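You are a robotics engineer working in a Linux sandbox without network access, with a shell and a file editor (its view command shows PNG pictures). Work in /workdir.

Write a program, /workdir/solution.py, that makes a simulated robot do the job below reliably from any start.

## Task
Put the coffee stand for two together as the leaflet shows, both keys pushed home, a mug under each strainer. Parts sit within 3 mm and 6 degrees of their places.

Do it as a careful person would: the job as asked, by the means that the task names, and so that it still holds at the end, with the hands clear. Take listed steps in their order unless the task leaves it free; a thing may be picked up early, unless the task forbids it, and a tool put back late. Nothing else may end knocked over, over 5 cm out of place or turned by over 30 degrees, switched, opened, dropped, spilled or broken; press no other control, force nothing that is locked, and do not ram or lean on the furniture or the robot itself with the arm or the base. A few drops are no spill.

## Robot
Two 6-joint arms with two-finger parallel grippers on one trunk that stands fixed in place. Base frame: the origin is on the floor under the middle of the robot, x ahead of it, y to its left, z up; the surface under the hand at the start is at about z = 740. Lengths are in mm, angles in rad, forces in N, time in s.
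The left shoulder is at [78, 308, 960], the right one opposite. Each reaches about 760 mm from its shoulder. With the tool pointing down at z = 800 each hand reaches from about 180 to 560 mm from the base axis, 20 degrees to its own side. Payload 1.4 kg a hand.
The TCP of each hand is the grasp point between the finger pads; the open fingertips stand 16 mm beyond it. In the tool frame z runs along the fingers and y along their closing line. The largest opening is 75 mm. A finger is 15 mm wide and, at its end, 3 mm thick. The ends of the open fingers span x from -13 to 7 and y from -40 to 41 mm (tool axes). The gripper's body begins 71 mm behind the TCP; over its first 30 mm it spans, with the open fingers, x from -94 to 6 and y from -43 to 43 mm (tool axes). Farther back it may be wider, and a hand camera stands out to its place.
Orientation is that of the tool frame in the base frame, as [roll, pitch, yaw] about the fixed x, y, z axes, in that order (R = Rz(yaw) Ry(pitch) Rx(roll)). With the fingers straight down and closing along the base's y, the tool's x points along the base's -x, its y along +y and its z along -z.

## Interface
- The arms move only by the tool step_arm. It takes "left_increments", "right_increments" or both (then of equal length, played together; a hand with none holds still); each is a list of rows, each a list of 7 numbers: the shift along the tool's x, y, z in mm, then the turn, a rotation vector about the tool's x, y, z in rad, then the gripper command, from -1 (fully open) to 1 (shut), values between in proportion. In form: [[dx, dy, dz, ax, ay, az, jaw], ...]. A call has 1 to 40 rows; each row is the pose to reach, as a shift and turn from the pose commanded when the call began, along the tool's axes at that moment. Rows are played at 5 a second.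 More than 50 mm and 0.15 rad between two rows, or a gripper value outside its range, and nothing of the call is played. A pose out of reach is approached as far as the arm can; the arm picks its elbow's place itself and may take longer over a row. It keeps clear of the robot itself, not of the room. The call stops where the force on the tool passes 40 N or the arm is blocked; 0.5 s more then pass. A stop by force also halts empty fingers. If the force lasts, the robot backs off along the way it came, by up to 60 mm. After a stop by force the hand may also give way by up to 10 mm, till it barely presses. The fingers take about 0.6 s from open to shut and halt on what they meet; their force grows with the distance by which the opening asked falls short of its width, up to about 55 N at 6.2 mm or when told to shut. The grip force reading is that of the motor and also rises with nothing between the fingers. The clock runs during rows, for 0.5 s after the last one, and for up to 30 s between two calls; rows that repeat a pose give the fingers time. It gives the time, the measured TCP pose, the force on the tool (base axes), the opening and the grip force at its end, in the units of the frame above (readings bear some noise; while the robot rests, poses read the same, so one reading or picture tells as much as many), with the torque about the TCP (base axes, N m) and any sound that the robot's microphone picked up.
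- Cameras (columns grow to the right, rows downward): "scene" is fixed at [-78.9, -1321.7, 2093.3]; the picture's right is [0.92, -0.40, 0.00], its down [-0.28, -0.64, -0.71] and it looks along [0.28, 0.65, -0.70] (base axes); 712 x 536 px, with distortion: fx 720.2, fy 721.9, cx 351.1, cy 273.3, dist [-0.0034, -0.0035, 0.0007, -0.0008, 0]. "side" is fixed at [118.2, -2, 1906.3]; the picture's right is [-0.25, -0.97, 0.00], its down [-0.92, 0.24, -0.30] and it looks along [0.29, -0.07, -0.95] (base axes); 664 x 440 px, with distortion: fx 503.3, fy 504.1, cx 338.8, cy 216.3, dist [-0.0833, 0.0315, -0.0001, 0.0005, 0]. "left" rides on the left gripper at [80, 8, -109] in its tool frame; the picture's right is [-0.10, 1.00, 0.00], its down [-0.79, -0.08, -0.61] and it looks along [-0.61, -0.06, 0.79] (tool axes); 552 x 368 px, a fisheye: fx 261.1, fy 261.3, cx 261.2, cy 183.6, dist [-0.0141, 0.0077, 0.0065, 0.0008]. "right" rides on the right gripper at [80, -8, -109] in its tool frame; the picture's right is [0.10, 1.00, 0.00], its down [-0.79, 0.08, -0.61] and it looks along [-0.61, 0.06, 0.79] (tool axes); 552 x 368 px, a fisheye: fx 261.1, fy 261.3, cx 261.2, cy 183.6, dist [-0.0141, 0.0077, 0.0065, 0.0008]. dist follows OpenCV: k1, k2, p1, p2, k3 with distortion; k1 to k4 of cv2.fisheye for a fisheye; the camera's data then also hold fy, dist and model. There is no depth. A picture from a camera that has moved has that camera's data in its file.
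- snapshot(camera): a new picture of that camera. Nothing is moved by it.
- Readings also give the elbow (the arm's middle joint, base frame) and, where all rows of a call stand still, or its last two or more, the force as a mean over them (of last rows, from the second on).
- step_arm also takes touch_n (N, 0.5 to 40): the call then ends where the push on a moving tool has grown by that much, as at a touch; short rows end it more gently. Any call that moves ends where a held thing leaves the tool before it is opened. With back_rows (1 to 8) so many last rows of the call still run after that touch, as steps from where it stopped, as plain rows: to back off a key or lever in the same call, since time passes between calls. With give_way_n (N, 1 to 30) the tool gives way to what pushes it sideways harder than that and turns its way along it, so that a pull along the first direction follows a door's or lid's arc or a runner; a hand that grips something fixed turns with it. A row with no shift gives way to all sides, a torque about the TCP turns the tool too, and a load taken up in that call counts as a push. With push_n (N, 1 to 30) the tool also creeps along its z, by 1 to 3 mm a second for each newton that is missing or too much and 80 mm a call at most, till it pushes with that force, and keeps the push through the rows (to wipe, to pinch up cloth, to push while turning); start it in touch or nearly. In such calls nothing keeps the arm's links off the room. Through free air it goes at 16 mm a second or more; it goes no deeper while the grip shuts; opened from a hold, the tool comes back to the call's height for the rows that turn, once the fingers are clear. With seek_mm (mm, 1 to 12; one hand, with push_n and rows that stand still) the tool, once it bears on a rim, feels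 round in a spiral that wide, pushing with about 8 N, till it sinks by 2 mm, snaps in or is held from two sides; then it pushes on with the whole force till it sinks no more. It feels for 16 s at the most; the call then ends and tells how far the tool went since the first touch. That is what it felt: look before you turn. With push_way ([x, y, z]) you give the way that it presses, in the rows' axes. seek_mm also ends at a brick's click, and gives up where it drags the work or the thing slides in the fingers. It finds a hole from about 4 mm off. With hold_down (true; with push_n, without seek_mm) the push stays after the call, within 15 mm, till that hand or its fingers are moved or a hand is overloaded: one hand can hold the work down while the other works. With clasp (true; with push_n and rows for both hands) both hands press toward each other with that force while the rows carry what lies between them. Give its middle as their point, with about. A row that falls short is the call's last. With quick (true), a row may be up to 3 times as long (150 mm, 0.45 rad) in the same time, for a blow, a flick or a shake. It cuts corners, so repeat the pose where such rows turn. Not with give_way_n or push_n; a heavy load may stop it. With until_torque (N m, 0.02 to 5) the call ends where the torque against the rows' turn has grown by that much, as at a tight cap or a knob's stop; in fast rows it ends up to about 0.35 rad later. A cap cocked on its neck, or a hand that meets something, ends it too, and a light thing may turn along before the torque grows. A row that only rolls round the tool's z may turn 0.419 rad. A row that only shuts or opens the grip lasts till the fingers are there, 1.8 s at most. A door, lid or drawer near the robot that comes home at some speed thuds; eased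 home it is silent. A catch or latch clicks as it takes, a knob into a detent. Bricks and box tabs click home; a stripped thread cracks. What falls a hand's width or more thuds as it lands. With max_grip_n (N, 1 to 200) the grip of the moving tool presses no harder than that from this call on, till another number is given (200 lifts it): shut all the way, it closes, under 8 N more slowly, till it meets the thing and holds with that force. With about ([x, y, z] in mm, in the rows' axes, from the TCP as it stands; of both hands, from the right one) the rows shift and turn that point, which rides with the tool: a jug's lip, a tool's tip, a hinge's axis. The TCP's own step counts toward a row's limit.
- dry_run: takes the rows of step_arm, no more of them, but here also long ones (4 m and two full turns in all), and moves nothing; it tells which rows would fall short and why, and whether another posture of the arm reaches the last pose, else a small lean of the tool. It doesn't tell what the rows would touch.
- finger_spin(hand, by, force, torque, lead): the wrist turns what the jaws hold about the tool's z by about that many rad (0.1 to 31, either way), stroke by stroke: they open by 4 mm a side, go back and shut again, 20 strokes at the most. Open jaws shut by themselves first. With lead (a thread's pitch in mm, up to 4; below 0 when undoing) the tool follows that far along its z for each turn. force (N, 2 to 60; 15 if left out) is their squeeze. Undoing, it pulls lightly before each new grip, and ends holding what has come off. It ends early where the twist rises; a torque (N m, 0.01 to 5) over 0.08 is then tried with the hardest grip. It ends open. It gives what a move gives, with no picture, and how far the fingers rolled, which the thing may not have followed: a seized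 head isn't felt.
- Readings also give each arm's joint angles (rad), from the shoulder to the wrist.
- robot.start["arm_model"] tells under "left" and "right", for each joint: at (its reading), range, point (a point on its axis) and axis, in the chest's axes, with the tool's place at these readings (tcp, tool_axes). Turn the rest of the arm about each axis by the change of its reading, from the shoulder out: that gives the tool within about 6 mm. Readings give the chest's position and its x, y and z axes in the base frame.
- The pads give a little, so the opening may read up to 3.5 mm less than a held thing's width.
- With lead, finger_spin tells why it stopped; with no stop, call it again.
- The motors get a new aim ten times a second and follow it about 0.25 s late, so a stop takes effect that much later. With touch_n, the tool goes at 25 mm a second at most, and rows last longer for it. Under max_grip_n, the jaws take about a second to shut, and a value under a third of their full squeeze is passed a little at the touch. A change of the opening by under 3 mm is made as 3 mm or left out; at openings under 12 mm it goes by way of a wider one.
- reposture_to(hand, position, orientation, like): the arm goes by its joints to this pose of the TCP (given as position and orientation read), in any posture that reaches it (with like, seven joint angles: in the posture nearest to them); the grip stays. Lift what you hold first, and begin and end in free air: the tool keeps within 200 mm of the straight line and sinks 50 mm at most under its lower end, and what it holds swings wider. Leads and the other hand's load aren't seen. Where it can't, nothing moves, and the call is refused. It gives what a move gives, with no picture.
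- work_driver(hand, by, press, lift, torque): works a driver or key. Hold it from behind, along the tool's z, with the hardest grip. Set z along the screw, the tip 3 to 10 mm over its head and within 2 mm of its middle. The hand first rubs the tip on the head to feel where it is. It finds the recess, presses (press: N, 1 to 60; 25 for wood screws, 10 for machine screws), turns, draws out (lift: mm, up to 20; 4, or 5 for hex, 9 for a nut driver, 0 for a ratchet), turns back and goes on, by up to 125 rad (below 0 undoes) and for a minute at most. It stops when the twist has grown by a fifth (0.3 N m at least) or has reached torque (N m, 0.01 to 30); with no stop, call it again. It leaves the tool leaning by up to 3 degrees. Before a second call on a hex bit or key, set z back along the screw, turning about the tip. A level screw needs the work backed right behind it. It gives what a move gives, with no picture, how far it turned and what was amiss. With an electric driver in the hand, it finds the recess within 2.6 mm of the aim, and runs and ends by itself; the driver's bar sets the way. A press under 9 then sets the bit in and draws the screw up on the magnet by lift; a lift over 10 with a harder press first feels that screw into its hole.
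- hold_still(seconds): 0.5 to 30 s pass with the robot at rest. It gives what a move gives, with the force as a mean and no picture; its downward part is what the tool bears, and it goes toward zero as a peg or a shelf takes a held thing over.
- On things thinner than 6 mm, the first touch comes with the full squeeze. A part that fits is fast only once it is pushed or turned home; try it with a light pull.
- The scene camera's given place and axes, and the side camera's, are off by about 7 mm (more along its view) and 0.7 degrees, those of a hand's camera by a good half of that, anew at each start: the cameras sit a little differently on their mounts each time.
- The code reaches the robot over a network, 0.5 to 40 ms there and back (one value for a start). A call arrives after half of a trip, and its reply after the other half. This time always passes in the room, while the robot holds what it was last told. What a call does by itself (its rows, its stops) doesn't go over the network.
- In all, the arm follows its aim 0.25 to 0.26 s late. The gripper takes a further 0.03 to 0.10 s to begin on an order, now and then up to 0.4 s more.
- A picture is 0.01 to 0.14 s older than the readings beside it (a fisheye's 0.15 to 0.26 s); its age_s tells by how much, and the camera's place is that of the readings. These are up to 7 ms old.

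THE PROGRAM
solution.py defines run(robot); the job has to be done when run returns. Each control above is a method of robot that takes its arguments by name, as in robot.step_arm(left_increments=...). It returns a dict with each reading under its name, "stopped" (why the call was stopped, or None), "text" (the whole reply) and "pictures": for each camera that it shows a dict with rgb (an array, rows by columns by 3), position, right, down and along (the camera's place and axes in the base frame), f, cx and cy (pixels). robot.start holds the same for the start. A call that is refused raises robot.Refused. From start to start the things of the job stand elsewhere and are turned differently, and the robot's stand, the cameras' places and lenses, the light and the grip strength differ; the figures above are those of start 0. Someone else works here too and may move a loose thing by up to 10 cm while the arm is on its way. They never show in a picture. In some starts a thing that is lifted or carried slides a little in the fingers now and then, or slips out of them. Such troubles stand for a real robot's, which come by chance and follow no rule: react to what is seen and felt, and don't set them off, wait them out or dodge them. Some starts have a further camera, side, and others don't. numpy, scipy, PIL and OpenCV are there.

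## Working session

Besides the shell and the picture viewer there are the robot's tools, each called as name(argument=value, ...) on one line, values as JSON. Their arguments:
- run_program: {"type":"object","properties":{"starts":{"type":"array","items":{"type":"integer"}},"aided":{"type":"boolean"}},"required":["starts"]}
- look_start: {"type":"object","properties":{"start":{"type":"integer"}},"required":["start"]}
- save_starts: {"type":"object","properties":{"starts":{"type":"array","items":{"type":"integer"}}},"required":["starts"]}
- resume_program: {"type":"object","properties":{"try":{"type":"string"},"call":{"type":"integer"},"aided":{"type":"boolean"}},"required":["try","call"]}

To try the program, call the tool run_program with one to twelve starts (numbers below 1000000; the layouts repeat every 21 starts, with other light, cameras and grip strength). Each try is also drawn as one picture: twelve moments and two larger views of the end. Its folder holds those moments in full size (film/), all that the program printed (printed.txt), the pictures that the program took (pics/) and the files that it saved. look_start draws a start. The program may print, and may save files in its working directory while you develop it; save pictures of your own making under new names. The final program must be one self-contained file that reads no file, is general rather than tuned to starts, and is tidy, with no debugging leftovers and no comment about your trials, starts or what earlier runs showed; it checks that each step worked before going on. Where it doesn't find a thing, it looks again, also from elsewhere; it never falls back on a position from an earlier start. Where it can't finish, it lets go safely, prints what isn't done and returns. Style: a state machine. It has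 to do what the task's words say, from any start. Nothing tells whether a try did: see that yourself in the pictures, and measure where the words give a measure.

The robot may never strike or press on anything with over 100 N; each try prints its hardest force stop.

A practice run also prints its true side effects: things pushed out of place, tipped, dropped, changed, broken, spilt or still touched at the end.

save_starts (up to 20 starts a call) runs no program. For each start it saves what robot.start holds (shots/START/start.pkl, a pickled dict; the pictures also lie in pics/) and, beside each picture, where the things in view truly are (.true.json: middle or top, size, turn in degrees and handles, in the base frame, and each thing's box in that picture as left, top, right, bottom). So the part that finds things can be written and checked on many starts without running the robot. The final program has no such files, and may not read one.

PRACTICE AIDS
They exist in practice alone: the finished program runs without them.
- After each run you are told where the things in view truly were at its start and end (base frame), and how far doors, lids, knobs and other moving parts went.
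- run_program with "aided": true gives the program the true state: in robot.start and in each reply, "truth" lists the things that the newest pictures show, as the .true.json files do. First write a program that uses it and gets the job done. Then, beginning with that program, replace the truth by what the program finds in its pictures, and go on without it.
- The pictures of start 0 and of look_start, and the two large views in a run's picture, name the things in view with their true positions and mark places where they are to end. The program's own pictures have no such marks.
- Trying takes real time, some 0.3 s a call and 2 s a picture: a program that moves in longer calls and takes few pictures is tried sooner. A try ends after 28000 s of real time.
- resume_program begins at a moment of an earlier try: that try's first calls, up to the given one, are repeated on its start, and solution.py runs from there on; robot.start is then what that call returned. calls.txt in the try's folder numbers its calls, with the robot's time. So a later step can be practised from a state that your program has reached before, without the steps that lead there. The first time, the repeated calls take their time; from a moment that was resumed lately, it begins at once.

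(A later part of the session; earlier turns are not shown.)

View /workdir/tmp/a.png

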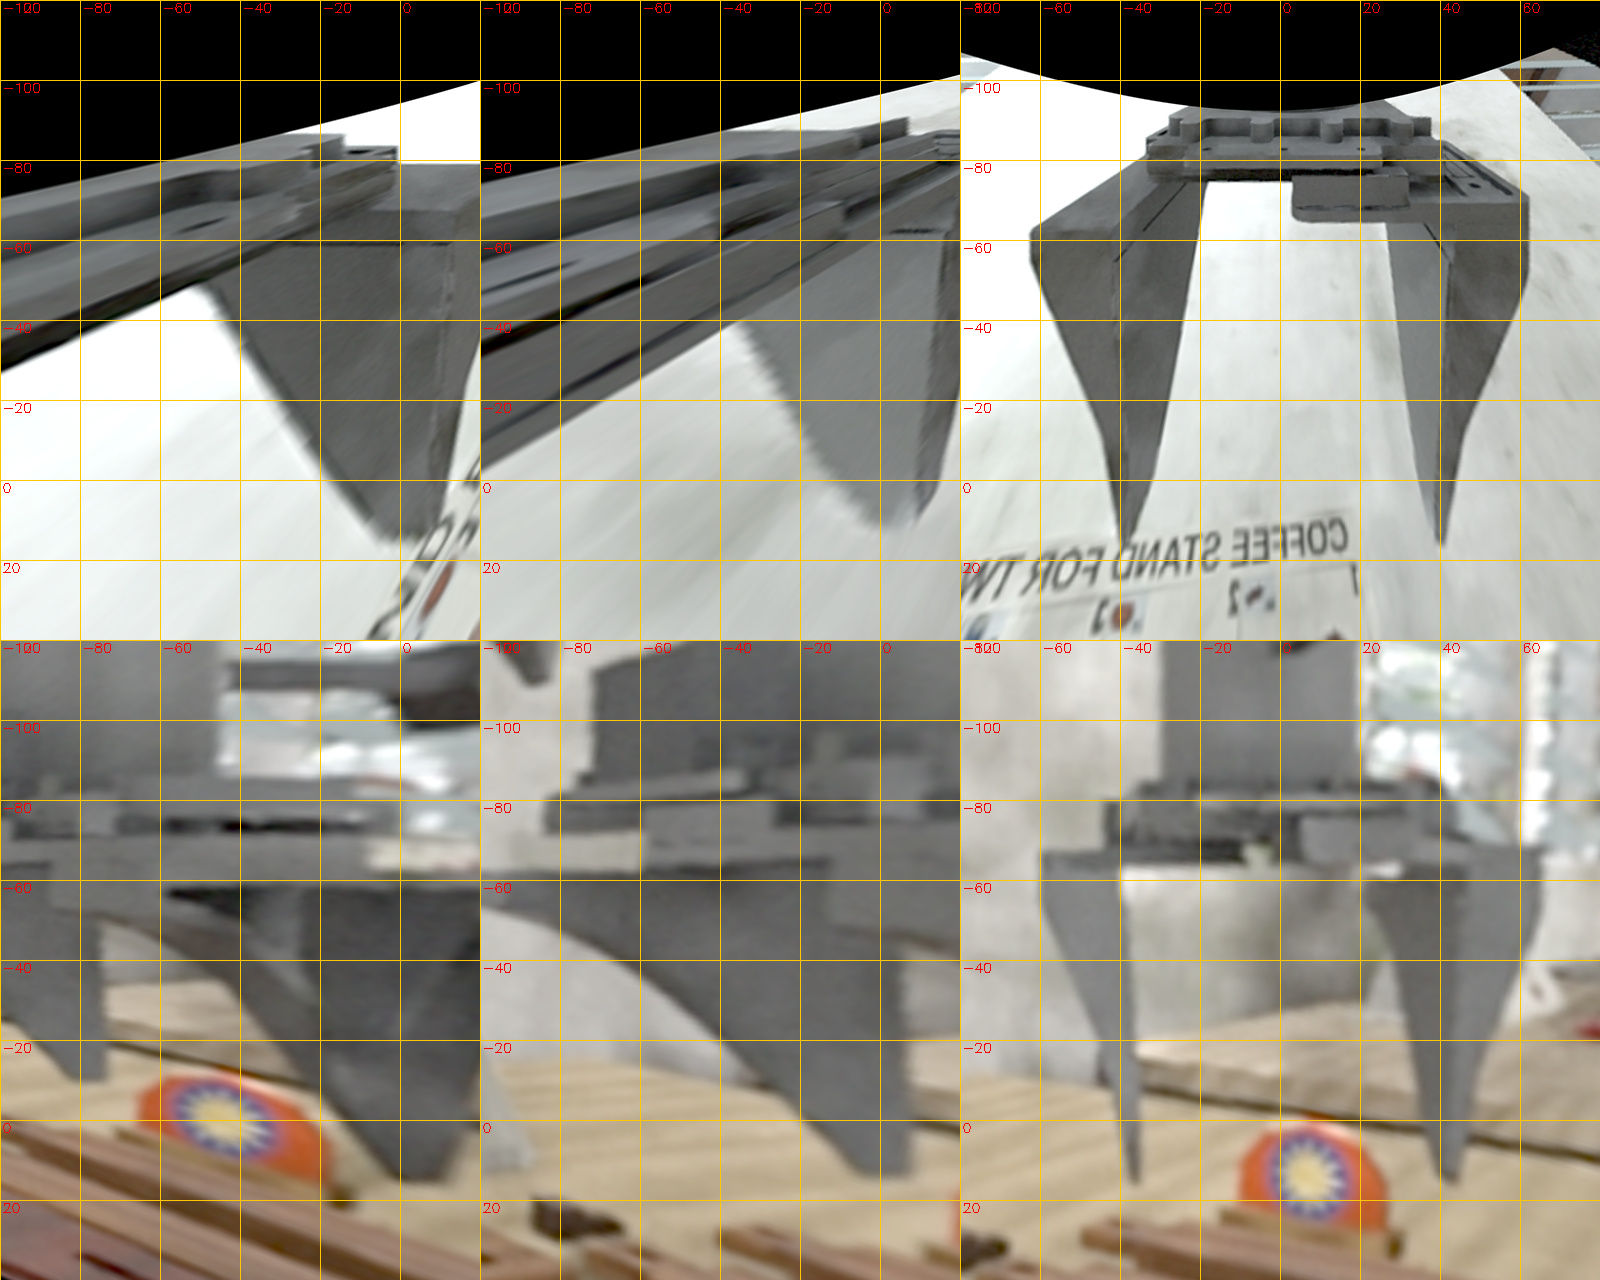

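```bash
cd /workdir && ls -la . dev tmp runs
```

```text
.:
total 48
drwxr-xr-x  8 agent agent 4096 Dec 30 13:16 .
drwxr-xr-x 22 root  root  4096 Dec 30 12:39 ..
drwxr-xr-x  2 agent agent 4096 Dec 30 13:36 dev
drwxr-xr-x  2 agent agent 4096 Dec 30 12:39 pics
drwxr-xr-x  8 agent agent 4096 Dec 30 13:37 runs
drwxr-xr-x 22 agent agent 4096 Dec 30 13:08 shots
-rw-r--r--  1 agent agent 9608 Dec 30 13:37 solution.py
drwxr-xr-x  3 agent agent 4096 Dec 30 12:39 start0
drwxr-xr-x  2 agent agent 4096 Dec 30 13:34 tmp

dev:
total 60
drwxr-xr-x 2 agent agent 4096 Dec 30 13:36 .
drwxr-xr-x 8 agent agent 4096 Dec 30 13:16 ..
-rw-r--r-- 1 agent agent 6957 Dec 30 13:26 base.py
-rw-r--r-- 1 agent agent  897 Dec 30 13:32 cal1.py
-rw-r--r-- 1 agent agent 3253 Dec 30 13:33 cal2.py
-rw-r--r-- 1 agent agent 2048 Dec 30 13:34 cal3.py
-rw-r--r-- 1 agent agent  994 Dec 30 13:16 e1.py
-rw-r--r-- 1 agent agent  945 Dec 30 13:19 e2.py
-rw-r--r-- 1 agent agent 2024 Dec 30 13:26 e3.py
-rw-r--r-- 1 agent agent 2651 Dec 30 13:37 e4.py
-rw-r--r-- 1 agent agent 9011 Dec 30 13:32 edge0.py
-rwxr-xr-x 1 agent agent   94 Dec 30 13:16 mk.sh

runs:
total 32
drwxr-xr-x 8 agent agent 4096 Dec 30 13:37 .
drwxr-xr-x 8 agent agent 4096 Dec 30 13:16 ..
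drwxr-xr-x 3 agent agent 4096 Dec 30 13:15 002_start2
drwxr-xr-x 4 agent agent 4096 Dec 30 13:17 003_start2
drwxr-xr-x 4 agent agent 4096 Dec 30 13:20 004_start12
drwxr-xr-x 4 agent agent 4096 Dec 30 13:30 005_start12
drwxr-xr-x 4 agent agent 4096 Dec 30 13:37 006_start12
drwxr-xr-x 4 agent agent 4096 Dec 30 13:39 007_start12

tmp:
total 10420
drwxr-xr-x 2 agent agent    4096 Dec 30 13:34 .
drwxr-xr-x 8 agent agent    4096 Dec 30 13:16 ..
-rw-r--r-- 1 agent agent 1791725 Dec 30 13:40 a.png
-rw-r--r-- 1 agent agent 2272113 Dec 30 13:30 b.png
-rw-r--r-- 1 agent agent 6141934 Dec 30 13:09 c.png
-rw-r--r-- 1 agent agent  414383 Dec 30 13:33 cal1.pkl
-rw-r--r-- 1 agent agent   12594 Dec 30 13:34 cal2.pkl
-rw-r--r-- 1 agent agent     564 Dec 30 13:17 mont.py
-rw-r--r-- 1 agent agent     710 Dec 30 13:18 reach.py
-rw-r--r-- 1 agent agent    2230 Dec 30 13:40 t.py
-rw-r--r-- 1 agent agent     536 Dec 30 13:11 tab.py
```

```bash
cd /workdir && cat dev/base.py && cat dev/edge0.py && cat dev/mk.sh
```

```text
import numpy as np, cv2, pickle, time
from scipy.spatial.transform import Rotation as Rot
np.set_printoptions(precision=3, suppress=True, linewidth=160)
def rv(v): return Rot.from_rotvec(v).as_matrix()
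def vr(R): return Rot.from_matrix(R).as_rotvec()
def T(p=(0,0,0),R=None):
    M=np.eye(4); M[:3,3]=p
    if R is not None: M[:3,:3]=R
    return M
def inv(M): return T(-M[:3,:3].T@M[:3,3],M[:3,:3].T)
def Rz(a): return rv([0,0,np.radians(a)])
def Ry(a): return rv([0,np.radians(a),0])
def Rx(a): return rv([np.radians(a),0,0])
DOWN=np.diag([-1.,1,-1])
def tool(p,yaw=0,pitch=0,roll=0): return T(p,Rz(yaw)@Ry(-pitch)@DOWN@Rz(roll))
def read(r,h): return T(r[h+'_position'],Rot.from_euler('xyz',r[h+'_orientation']).as_matrix())
class Kin:
    def __init__(s,m):
        k=[0,1,3,4,5,6]
        s.at=np.array(m['at'])[k]; s.rng=np.array(m['range'])[k]; s.pt=np.array(m['point'])[k]+[0,0,960]; s.ax=np.array(m['axis'])[k]
        s.ax/=np.linalg.norm(s.ax,axis=1)[:,None]
        U,_,V=np.linalg.svd(np.array(m['tool_axes']).T)
        s.M=T(np.array(m['tcp'])+[0,0,960],U@V)
    def fk(s,q,jac=False):
        A=np.eye(4); P=[];W=[]
        for i in range(6):
            P.append(A[:3,:3]@s.pt[i]+A[:3,3]); W.append(A[:3,:3]@s.ax[i])
            R=cv2.Rodrigues(s.ax[i]*(q[i]-s.at[i]))[0]; A=A@T(s.pt[i]-R@s.pt[i],R)
        A=A@s.M
        if not jac: return A
        P=np.array(P);W=np.array(W)
        return A,np.vstack([np.cross(W,A[:3,3]-P).T,W.T]),P
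    def ik(s,G,q=None):
        q=s.at.copy() if q is None else q.copy()
        w=np.array([1,1,1,200,200,200.])
        for _ in range(60):
            A,J,_p=s.fk(q,True)
            e=np.r_[G[:3,3]-A[:3,3],vr(G[:3,:3]@A[:3,:3].T)]*w
            if np.linalg.norm(e)<.05: break
            J=J*w[:,None]; d=np.linalg.solve(J.T@J+25*np.eye(6),J.T@e)
            d*=min(1,.4/np.abs(d).max()); q=np.clip(q+d,s.rng[:,0],s.rng[:,1])
        return q,np.linalg.norm(e)
class Arm:
    def __init__(s,robot,h):
        s.r=robot;s.h=h;s.last=robot.start;s.cmd=read(robot.start,h);s.jaw=-1;s.kin=Kin(robot.start['arm_model'][h])
    def q(s): return np.array(s.last[s.h+'_joint angles'])[[0,1,3,4,5,6]]
    def pose(s): return read(s.last,s.h)
    def rows(s,G,step=35,ang=.12,hold=0):
        D=inv(s.cmd)@G; v=vr(D[:3,:3]); n=max(1,int(np.ceil(max(np.linalg.norm(D[:3,3])/step,np.linalg.norm(v)/ang))))
        return [[*(D[:3,3]*k/n),*(v*k/n),s.jaw] for k in list(range(1,n+1))+[n]*hold]
    def go(s,G,step=35,ang=.12,hold=0,**kw):
        rows=[[float(x) for x in r] for r in s.rows(G,step,ang,hold)]
        s.last=s.r.step_arm(**{s.h+'_increments':rows},**kw); s.cmd=G.copy()
        return s.last
    def err(s):
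        P=s.pose(); return np.r_[P[:3,3]-s.cmd[:3,3],np.degrees(vr(P[:3,:3]@s.cmd[:3,:3].T))]
class Cam:
    def __init__(s,p):
        s.rgb=p.get('rgb'); s.fish=p['model']=='fisheye'; s.f=np.array([p['f'],p['fy']]); s.c=np.array([p['cx'],p['cy']]); s.d=np.array(p['dist'],float)
        U,_,V=np.linalg.svd(np.array([p['right'],p['down'],p['along']],float).T); s.T=T(p['position'],U@V)
    def pix(s,X):
        X=np.asarray(X,float)
        if s.fish:
            r=np.maximum(np.hypot(X[...,0],X[...,1]),1e-9); t=np.arctan2(r,X[...,2]); t2=t*t; k=s.d
            return X[...,:2]*(t*(1+t2*(k[0]+t2*(k[1]+t2*(k[2]+t2*k[3]))))/r)[...,None]*s.f+s.c
        x=X[...,0]/X[...,2];y=X[...,1]/X[...,2];r2=x*x+y*y;k1,k2,p1,p2,k3=s.d;g=1+r2*(k1+r2*(k2+r2*k3))
        return np.stack([x*g+2*p1*x*y+p2*(r2+2*x*x),y*g+p1*(r2+2*y*y)+2*p2*x*y],-1)*s.f+s.c
    def proj(s,X): return s.pix((np.asarray(X,float)-s.T[:3,3])@s.T[:3,:3])
    def ray(s,uv):
        uv=np.asarray(uv,float); m=(uv-s.c)/s.f
        if s.fish:
            td=np.maximum(np.linalg.norm(m,axis=-1),1e-9);t=td.copy();k=s.d
            for _ in range(8): t2=t*t; t=td/(1+t2*(k[0]+t2*(k[1]+t2*(k[2]+t2*k[3]))))
            d=np.concatenate([m*(np.sin(t)/td)[...,None],np.cos(t)[...,None]],-1)
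        else:
            d=np.concatenate([m,np.ones_like(m[...,:1])],-1)
            for _ in range(8): d[...,:2]+=(uv-s.pix(d))/s.f
            d/=np.linalg.norm(d,axis=-1,keepdims=True)
        return d@s.T[:3,:3].T
    def hit(s,uv,z):
        d=s.ray(uv); return s.T[:3,3]+d*((z-s.T[2,3])/d[...,2])[...,None]
WAIST={'left':np.array([60.,300,960]),'right':np.array([60.,-300,960])}
LO=np.array([-2.5,-1.536,.24,-1.536,-1.536,-2.059]);HI=np.array([2.5,2.059,3.054,1.536,1.536,2.059])
def rots(a,ax):
    c,s=np.cos(a),np.sin(a);R=np.zeros(np.shape(a)+(3,3));i,j=[(1,2),(2,0),(0,1)][ax]
    R[...,ax,ax]=1;R[...,i,i]=c;R[...,j,j]=c;R[...,i,j]=-s;R[...,j,i]=s;return R
FLANGE=np.array([[0,0,1.],[0,1,0],[-1,0,0]])
def fk(h,q,pts=False):
    q=np.asarray(q,float);A=rots(q[...,0],2);S=WAIST[h]+20*A[...,0]
    E=S+264*(A@rots(q[...,1],1))[...,2]
    F=E+(A@rots(q[...,1]+q[...,2]-np.pi/2,1))@np.array([245,0,60.])
    B=A@rots(q[...,1]+q[...,2]+q[...,3]-np.pi/2,1);W=F+74*B[...,0]
    R=B@rots(q[...,4],2)@rots(q[...,5],0)@FLANGE
    M=np.zeros(q.shape[:-1]+(4,4));M[...,3,3]=1;M[...,:3,:3]=R;M[...,:3,3]=W+R@np.array([44,0,166.3])
    return (M,S,E,F,W,A,B) if pts else M
def ik(h,M):
    R=M[...,:3,:3];W=M[...,:3,3]-R@np.array([44,0,166.3])-WAIST[h]
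    az=np.arctan2(W[...,1],W[...,0]);L=rots(-az,2)@R@FLANGE.T
    th=np.arctan2(-L[...,2,0],L[...,0,0]);q5=np.arcsin(np.clip(L[...,1,0],-1,1));q6=np.arctan2(-L[...,1,2],L[...,1,1])
    r=np.hypot(W[...,0],W[...,1])-20-74*np.cos(th);z=W[...,2]+74*np.sin(th);d=np.hypot(r,z);f=np.hypot(245,60)
    bend=np.arccos(np.clip((d*d-264**2-f*f)/(2*264*f),-1,1))
    q2=np.arctan2(r,z)-np.arctan2(f*np.sin(bend),264+f*np.cos(bend));q3=bend+np.arctan2(60,245)
    q=np.stack([az,q2,q3,th-q2-q3+np.pi/2,q5,q6],-1)
    return q,np.minimum(np.minimum(q-LO,HI-q)[...,[0,1,3,4,5]].min(-1),np.minimum(HI[2]-q3,(264+f-d)/60))
def jgo(A,G,hold=2,speed=1.,**kw):
    q0=ik(A.h,A.cmd)[0];q1=ik(A.h,G)[0];P=fk(A.h,q0+np.linspace(0,1,200)[:,None]*(q1-q0))
    d=np.maximum(np.linalg.norm(np.diff(P[:,:3,3],axis=0),axis=1)/40,Rot.from_matrix(P[1:,:3,:3]@P[:-1,:3,:3].transpose(0,2,1)).magnitude()/.12)/speed
    s=np.r_[0,np.cumsum(d)];n=max(1,int(np.ceil(s[-1])));t=np.interp(np.arange(1,n+1)/n*s[-1],s,np.linspace(0,1,200))
    W=list(fk(A.h,q0+t[:,None]*(q1-q0)));W+=[W[-1]]*hold
    while W:
        c,W=W[:40],W[40:];D=[inv(A.cmd)@w for w in c]
        A.last=A.r.step_arm(**{A.h+'_increments':[[*map(float,np.r_[x[:3,3],vr(x[:3,:3])]),float(A.jaw)] for x in D]},**kw);A.cmd=c[-1]
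        if A.last['stopped']: print('STOP',A.last['stopped']);A.cmd=A.pose();break
    return A.last
CAM={'left':T([80,8,-109],np.array([[-.098,-.787,-.609],[.995,-.077,-.061],[0,-.612,.791]])),'right':T([80,-8,-109],np.array([[.098,-.787,-.609],[.995,.077,.061],[0,-.612,.791]]))}
HANDPTS=np.array([[0,40,16],[0,-40,16],[95,8,-109],[80,25,-95],[80,-25,-95],[-94,43,-71],[-94,-43,-71],[6,43,-71],[6,-43,-71],[-44,0,-166],[-44,0,-240]],float)
def hpts(M): return HANDPTS@M[...,:3,:3].swapaxes(-1,-2)+M[...,None,:3,3]
from base import *
from scipy.spatial import ConvexHull
def box(x0,x1,y0,y1,z0,z1): return np.array([[x,y,z] for x in(x0,x1) for y in(y0,y1) for z in(z0,z1)],float)
def ring(r,z,n=40,x=0,y=0):
    a=np.arange(n)*2*np.pi/n; return np.c_[x+r*np.cos(a),y+r*np.sin(a),np.full(n,z)]
def rect(x0,x1,y0,y1,z): return np.array([[x0,y0,z],[x1,y0,z],[x1,y1,z],[x0,y1,z]],float)
def slab(hx,hy,z): return rect(-hx,hx,-hy,hy,z)
V=np.vstack
UP=(0,0,1);DN=(0,0,-1)
DIM=dict(b_rx=55,b_rr=36,b_mx=125,b_mw=6.5,b_ml=15.5,
 t_bx=105,t_tw=25,t_hx=55,t_hr=36,t_sx=125,t_sw=6.5,t_sl=16,t_cy=42,t_cw=4.5,t_cl=10.5,t_cx=0,t_hy=0,
 p_s0=22,p_s1=194,p_lw=6,p_ll=15,p_lc=3,p_lcx=1.5,p_lcy=1.5,p_uw=6,p_ul=15,p_uc=4,p_ucx=2,p_ucy=2,p_h0=208,p_h1=222,p_hw=4,
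 k_h=18,k_w=3.7,k_z0=.5,k_z1=13,k_c=7,k_tw=2.3,k_t0=2,k_t1=9,k_z2=13,
 c_z0=14,c_z1=34,c_x2=30,c_z2=54,c_x3=12,c_x0=40,
 d_r0=35,d_r1=35,d_ri=31.5,m_r0=28,m_r1=28,m_ri=25.5,m_h0=14,m_h1=52,m_hx=50,m_hw=3,
 s_ri=32,s_z0=80,s_z1=83,s_h0=52,s_hr=6,s_hz=84,s_hz1=84,s_ro=42,s_h1=86)
def shapes(D):
    d=type('o',(),D);S={}
    S['base']=([box(-155,155,-70,70,0,33)],[(ring(d.b_rr,33,x=s*d.b_rx),UP) for s in(-1,1)]+[(slab(d.b_mw,d.b_ml,33)+[s*d.b_mx,0,0],UP) for s in(-1,1)])
    S['board']=([box(-d.t_bx,d.t_bx,-55,55,0,14),box(-158,158,-d.t_tw,d.t_tw,0,14)],[(v,n) for z,n in((14,UP),(0,DN)) for v in [ring(d.t_hr,z,x=s*d.t_hx,y=d.t_hy) for s in(-1,1)]+[slab(d.t_sw,d.t_sl,z)+[s*d.t_sx,0,0] for s in(-1,1)]+[slab(d.t_cl,d.t_cw,z)+[d.t_cx,d.t_cy,0]]])
    S['post']=([box(-9,9,-25,25,d.p_s0,d.p_s1),V([slab(d.p_lw-d.p_lcx,d.p_ll-d.p_lcy,0),slab(d.p_lw,d.p_ll,d.p_lc),slab(d.p_lw,d.p_ll,d.p_s0)]),V([slab(d.p_uw,d.p_ul,d.p_s1),slab(d.p_uw,d.p_ul,234-d.p_uc),slab(d.p_uw-d.p_ucx,d.p_ul-d.p_ucy,234)])],
       [(np.array([[s*d.p_uw,-d.p_hw,d.p_h0],[s*d.p_uw,d.p_hw,d.p_h0],[s*d.p_uw,d.p_hw,d.p_h1],[s*d.p_uw,-d.p_hw,d.p_h1]]),(s,0,0)) for s in(-1,1)])
    sec=lambda x,w,a,b:np.array([[x,-w,a],[x,w,a],[x,w,b],[x,-w,b]],float)
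    S['key']=([box(-24,-24+d.k_h,-9,9,0,20),V([sec(-24+d.k_h,d.k_w,d.k_z0,d.k_z1),sec(24-d.k_c,d.k_w,d.k_z0,d.k_z2),sec(24,d.k_tw,d.k_t0,d.k_t1)])],[])
    S['crest']=([np.array([[s*x,y,z] for s in(-1,1) for y in(-4,4) for x,z in((d.c_x0,d.c_z0),(40,d.c_z1),(d.c_x2,d.c_z2),(d.c_x3,64))],float)],[])
    S['dish']=([V([ring(d.d_r0,0),ring(d.d_r1,16)])],[(ring(d.d_ri,16),UP)])
    S['mug']=([V([ring(d.m_r0,0),ring(d.m_r1,62)])],[(ring(d.m_ri,62),UP)])
    tube=lambda y,z:np.c_[ring(d.s_hr,0,20)[:,0],np.full(20,y),z+ring(d.s_hr,0,20)[:,1]]
    S['cone']=([V([ring(d.s_ro,d.s_z0),ring(d.s_ro,d.s_z1)]),V([tube(-d.s_h0,d.s_hz),tube(-d.s_h1,d.s_hz1)])],[(ring(d.s_ri,d.s_z1),UP)])
    return S
def verts(S): return V(S[0]+[v for v,n in S[1]])
class Model:
    def __init__(s,S):
        segs=[];o=0;s.sol=[]
        for m,P in enumerate(S[0]):
            H=ConvexHull(P);s.sol.append(np.unique(H.equations.round(5),axis=0))
            for i,nb in enumerate(H.neighbors):
                for k,j in enumerate(nb):
                    if j>i and H.equations[i,:3]@H.equations[j,:3]<.99999:
                        a,b=np.delete(H.simplices[i],k);segs.append((a+o,b+o,H.equations[i,:3],H.equations[j,:3],m))
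            o+=len(P)
        for P,n in S[1]:
            for k in range(len(P)): segs.append((o+k,o+(k+1)%len(P),np.array(n,float),np.array(n,float),-1))
            o+=len(P)
        W=verts(S);rows=[]
        for a,b,n1,n2,m in segs:
            L=np.linalg.norm(W[a]-W[b]);n=max(1,int(round(L/1.5)))
            for t in (np.arange(n)+.5)/n: rows.append([a,b,t,*n1,*n2,m,L/n])
        r=np.array(rows);s.set(r,W)
        keep=np.ones(len(r),bool)
        for m,E in enumerate(s.sol): keep&=~((r[:,9]!=m)&(r[:,9]>=0)&((s.P@E[:,:3].T+E[:,3]).max(1)<.1))
        s.set(r[keep],W);s.V=W
    def set(s,r,W):
        s.a=r[:,0].astype(int);s.b=r[:,1].astype(int);s.t=r[:,2:3];s.n1=r[:,3:6];s.n2=r[:,6:9];s.rim=r[:,9]<0;s.ds=r[:,10]
        s.P=s.pts(W);s.D=W[s.b]-W[s.a];s.D/=np.linalg.norm(s.D,axis=1)[:,None];s.sharp=((s.n1*s.n2).sum(1)<.5)|s.rim
    def pts(s,W): return W[s.a]*(1-s.t)+W[s.b]*s.t
def app(M,P): return P@M[:3,:3].T+M[:3,3]
def hidden(c,X,E,shrink=.3):
    d=X-c;num=-(E[:,:3]@c+E[:,3]+shrink);den=d@E[:,:3].T
    with np.errstate(divide='ignore',invalid='ignore'): t=num/den
    t0=np.where(den<0,t,0).max(1);t1=np.where(den>0,t,1).min(1)
    return np.maximum(t0,0)<np.minimum(t1,1)
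def samples(cam,objs,mask,gap=3):
    out=[];c=cam.T[:3,3]
    for k,(m,M) in enumerate(objs):
        cl=app(inv(M),c);v=cl-m.P;v/=np.linalg.norm(v,axis=1)[:,None];f1=(v*m.n1).sum(1);f2=(v*m.n2).sum(1)
        sil=(f1>0)!=(f2>0);ok=sil|(m.sharp&(np.minimum(f1,f2)>.12))
        i=np.nonzero(ok)[0];X=app(M,m.P[i]);u=cam.proj(X);du=cam.proj(X+(m.D[i]@M[:3,:3].T)*.5)-u;l=np.linalg.norm(du,axis=1)*2*m.ds[i]
        h,w=mask.shape;ok=(u[:,0]>4)&(u[:,0]<w-5)&(u[:,1]>4)&(u[:,1]<h-5)&((X-c)@cam.T[:3,2]>10)
        ok[ok]&=mask[u[ok,1].astype(int),u[ok,0].astype(int)]
        cs=np.cumsum(l)/gap;ok&=np.floor(cs)>np.floor(cs-l/gap)
        i,X,u,du=i[ok],X[ok],u[ok],du[ok];ok=np.ones(len(i),bool)
        for m2,M2 in objs:
            I=inv(M2)
            for E in m2.sol: ok&=~hidden(app(I,c),app(I,X),E)
        n=np.c_[-du[:,1],du[:,0]]/np.maximum(np.linalg.norm(du,axis=1),1e-9)[:,None]
        o=cam.proj(X+((m.n1[i]+m.n2[i])@M[:3,:3].T)*.3)-u;n*=np.where((o*n).sum(1)<0,-1,1)[:,None]
        out.append(np.c_[np.full(len(i),k),i,X,u,n,sil[i]][ok])
    return V(out)
def feat(rgb,sig=.6):
    f=np.log(cv2.GaussianBlur(rgb.astype(np.float32),(0,0),sig)+25)
    return np.dstack([f.mean(2),1.6*(f[...,0]-f[...,1]),1.1*(f[...,1]-f[...,2])])
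def omap(rgb,sig):
    f=feat(cv2.medianBlur(rgb,5),1.);gx=cv2.Sobel(f,-1,1,0)/8;gy=cv2.Sobel(f,-1,0,1)/8;out=[]
    for a in np.arange(8)*np.pi/8:
        g=np.linalg.norm(gx*np.cos(a)+gy*np.sin(a),axis=2);p=np.linalg.norm(gy*np.cos(a)-gx*np.sin(a),axis=2);e=np.maximum(g-1.5*p,0).astype(np.float32)
        e=e*e/(e*e+.04**2);out.append(cv2.GaussianBlur(cv2.dilate(e,np.ones((sig,sig))),(0,0),sig/2))
    return np.array(out)
def find(F,u,n,L,sig):
    s=np.arange(-L,L+.01,.5);t=np.c_[n[:,1],-n[:,0]]
    p=(u[:,None,None]+s[None,:,None,None]*n[:,None,None]+np.array([-1,0,1])[None,None,:,None]*t[:,None,None]).astype(np.float32).reshape(len(u),-1,2)
    f=cv2.remap(F,p,None,cv2.INTER_LINEAR,borderMode=cv2.BORDER_REPLICATE).reshape(len(u),len(s),3,3).mean(2)
    g=np.linalg.norm(f[:,2:]-f[:,:-2],axis=2);s=s[1:-1]
    pk=(g[:,1:-1]>=g[:,2:])&(g[:,1:-1]>g[:,:-2]);e=g[:,1:-1]**2/(g[:,1:-1]**2+.07**2)
    sc=pk*e*np.exp(-.5*(s[1:-1]/sig)**2);j=sc.argmax(1)+1;r=np.arange(len(u))
    a,b,c=g[r,j-1],g[r,j],g[r,j+1];off=s[j]+.25*(a-c)/np.minimum(a-2*b+c,-1e-6)
    return off.clip(-L,L),sc[r,j-1]
def twist(d): return T(d[:3],rv(d[3:]))
def camjac(cam,X):
    Xc=app(inv(cam.T),X);u=cam.pix(Xc);J=np.stack([cam.pix(Xc+e*.1)-u for e in np.eye(3)],2)*10
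    return J,np.concatenate([-J,np.cross(J,Xc[:,None,:])],2)
def fitcam(cam,objs,mask,sp=8,sr=.05,search=True):
    T0=cam.T.copy();rng=np.random.default_rng(0);sd=np.array([sp]*3+[sr]*3)
    if search:
        for sig,k in((7,1),(3,.25)):
            S=samples(cam,objs,mask,8);O=omap(cam.rgb,sig)*mask+.15*~mask;O=np.pad(O,((0,0),(1,1),(1,1)),constant_values=.15)
            J=camjac(cam,S[:,2:5])[1];z=rng.normal(size=(6000,6))*[.6,.6,.6,1,1,1];U=S[:,5:7]+np.einsum('nij,kj->kni',J,z*sd*k)
            b=np.round(np.arctan2(S[:,8],S[:,7])/(np.pi/8)).astype(int)%8
            sc=O[b,np.clip(U[...,1]+1.5,0,O.shape[1]-1).astype(int),np.clip(U[...,0]+1.5,0,O.shape[2]-1).astype(int)].sum(1)
            cam.T=cam.T@twist(z[sc.argmax()]*sd*k)
    F=feat(cam.rgb)
    for sig in ((5,4,3,2,2,1.5,1.2,1,1) if search else (1.5,1,1)):
        S=samples(cam,objs,mask,4);off,w=find(F,S[:,5:7],S[:,7:9],2*sig+2,sig);J=np.einsum('ni,nij->nj',S[:,7:9],camjac(cam,S[:,2:5])[1])
        D=inv(T0)@cam.T;x=np.r_[D[:3,3],vr(D[:3,:3])];w=w/(sig*sig*4)
        cam.T=cam.T@twist(np.linalg.solve(J.T@(J*w[:,None])+np.diag(sd**-2.),J.T@(w*off)-x/sd**2))
    return (w*4).mean(),len(S)
def draw(cam,objs,mask,sc=2):
    im=cv2.resize((255*(cam.rgb/230).clip(0,1)**.7).astype('uint8')[...,::-1],None,fx=sc,fy=sc,interpolation=cv2.INTER_CUBIC)
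    for u in samples(cam,objs,mask,2)[:,5:7]: cv2.circle(im,tuple(np.round(((u+.5)*sc-.5)*16).astype(int)),8,(0,255,0),-1,cv2.LINE_AA,4)
    return im
def truthpose(t):
    n=t['name'];c=np.array(t['centre']);R=Rz(t['yaw'])
    if 'post' in n: R=R@Ry(-90);return 'post',T(c-R@[0,0,117],R)
    k={'stand base':'base','top board':'board','wooden key':'key','painted crest':'crest','drip dish':'dish','blue enamel mug':'mug','strainer cone':'cone'}[n]
    o={'mug':[11,0,0],'cone':[0,-22,0]}.get(k,[0,0,0]);p=c-R@o;p[2]=t['foot_top_z'][0]
    return k,T(p,R)
def truth(i):
    import glob,json
    th={}
    for f in glob.glob(f'/workdir/shots/{i}/pics/*.true.json'):
        for t in json.load(open(f))['things']: th[(t['name'],tuple(t['centre']))]=t
    return [truthpose(t) for k,t in sorted(th.items()) if k[0]!='leaflet']
#!/bin/bash
# usage: mk.sh files... -> solution.py
cd /workdir/dev; cat "$@" > ../solution.py
```

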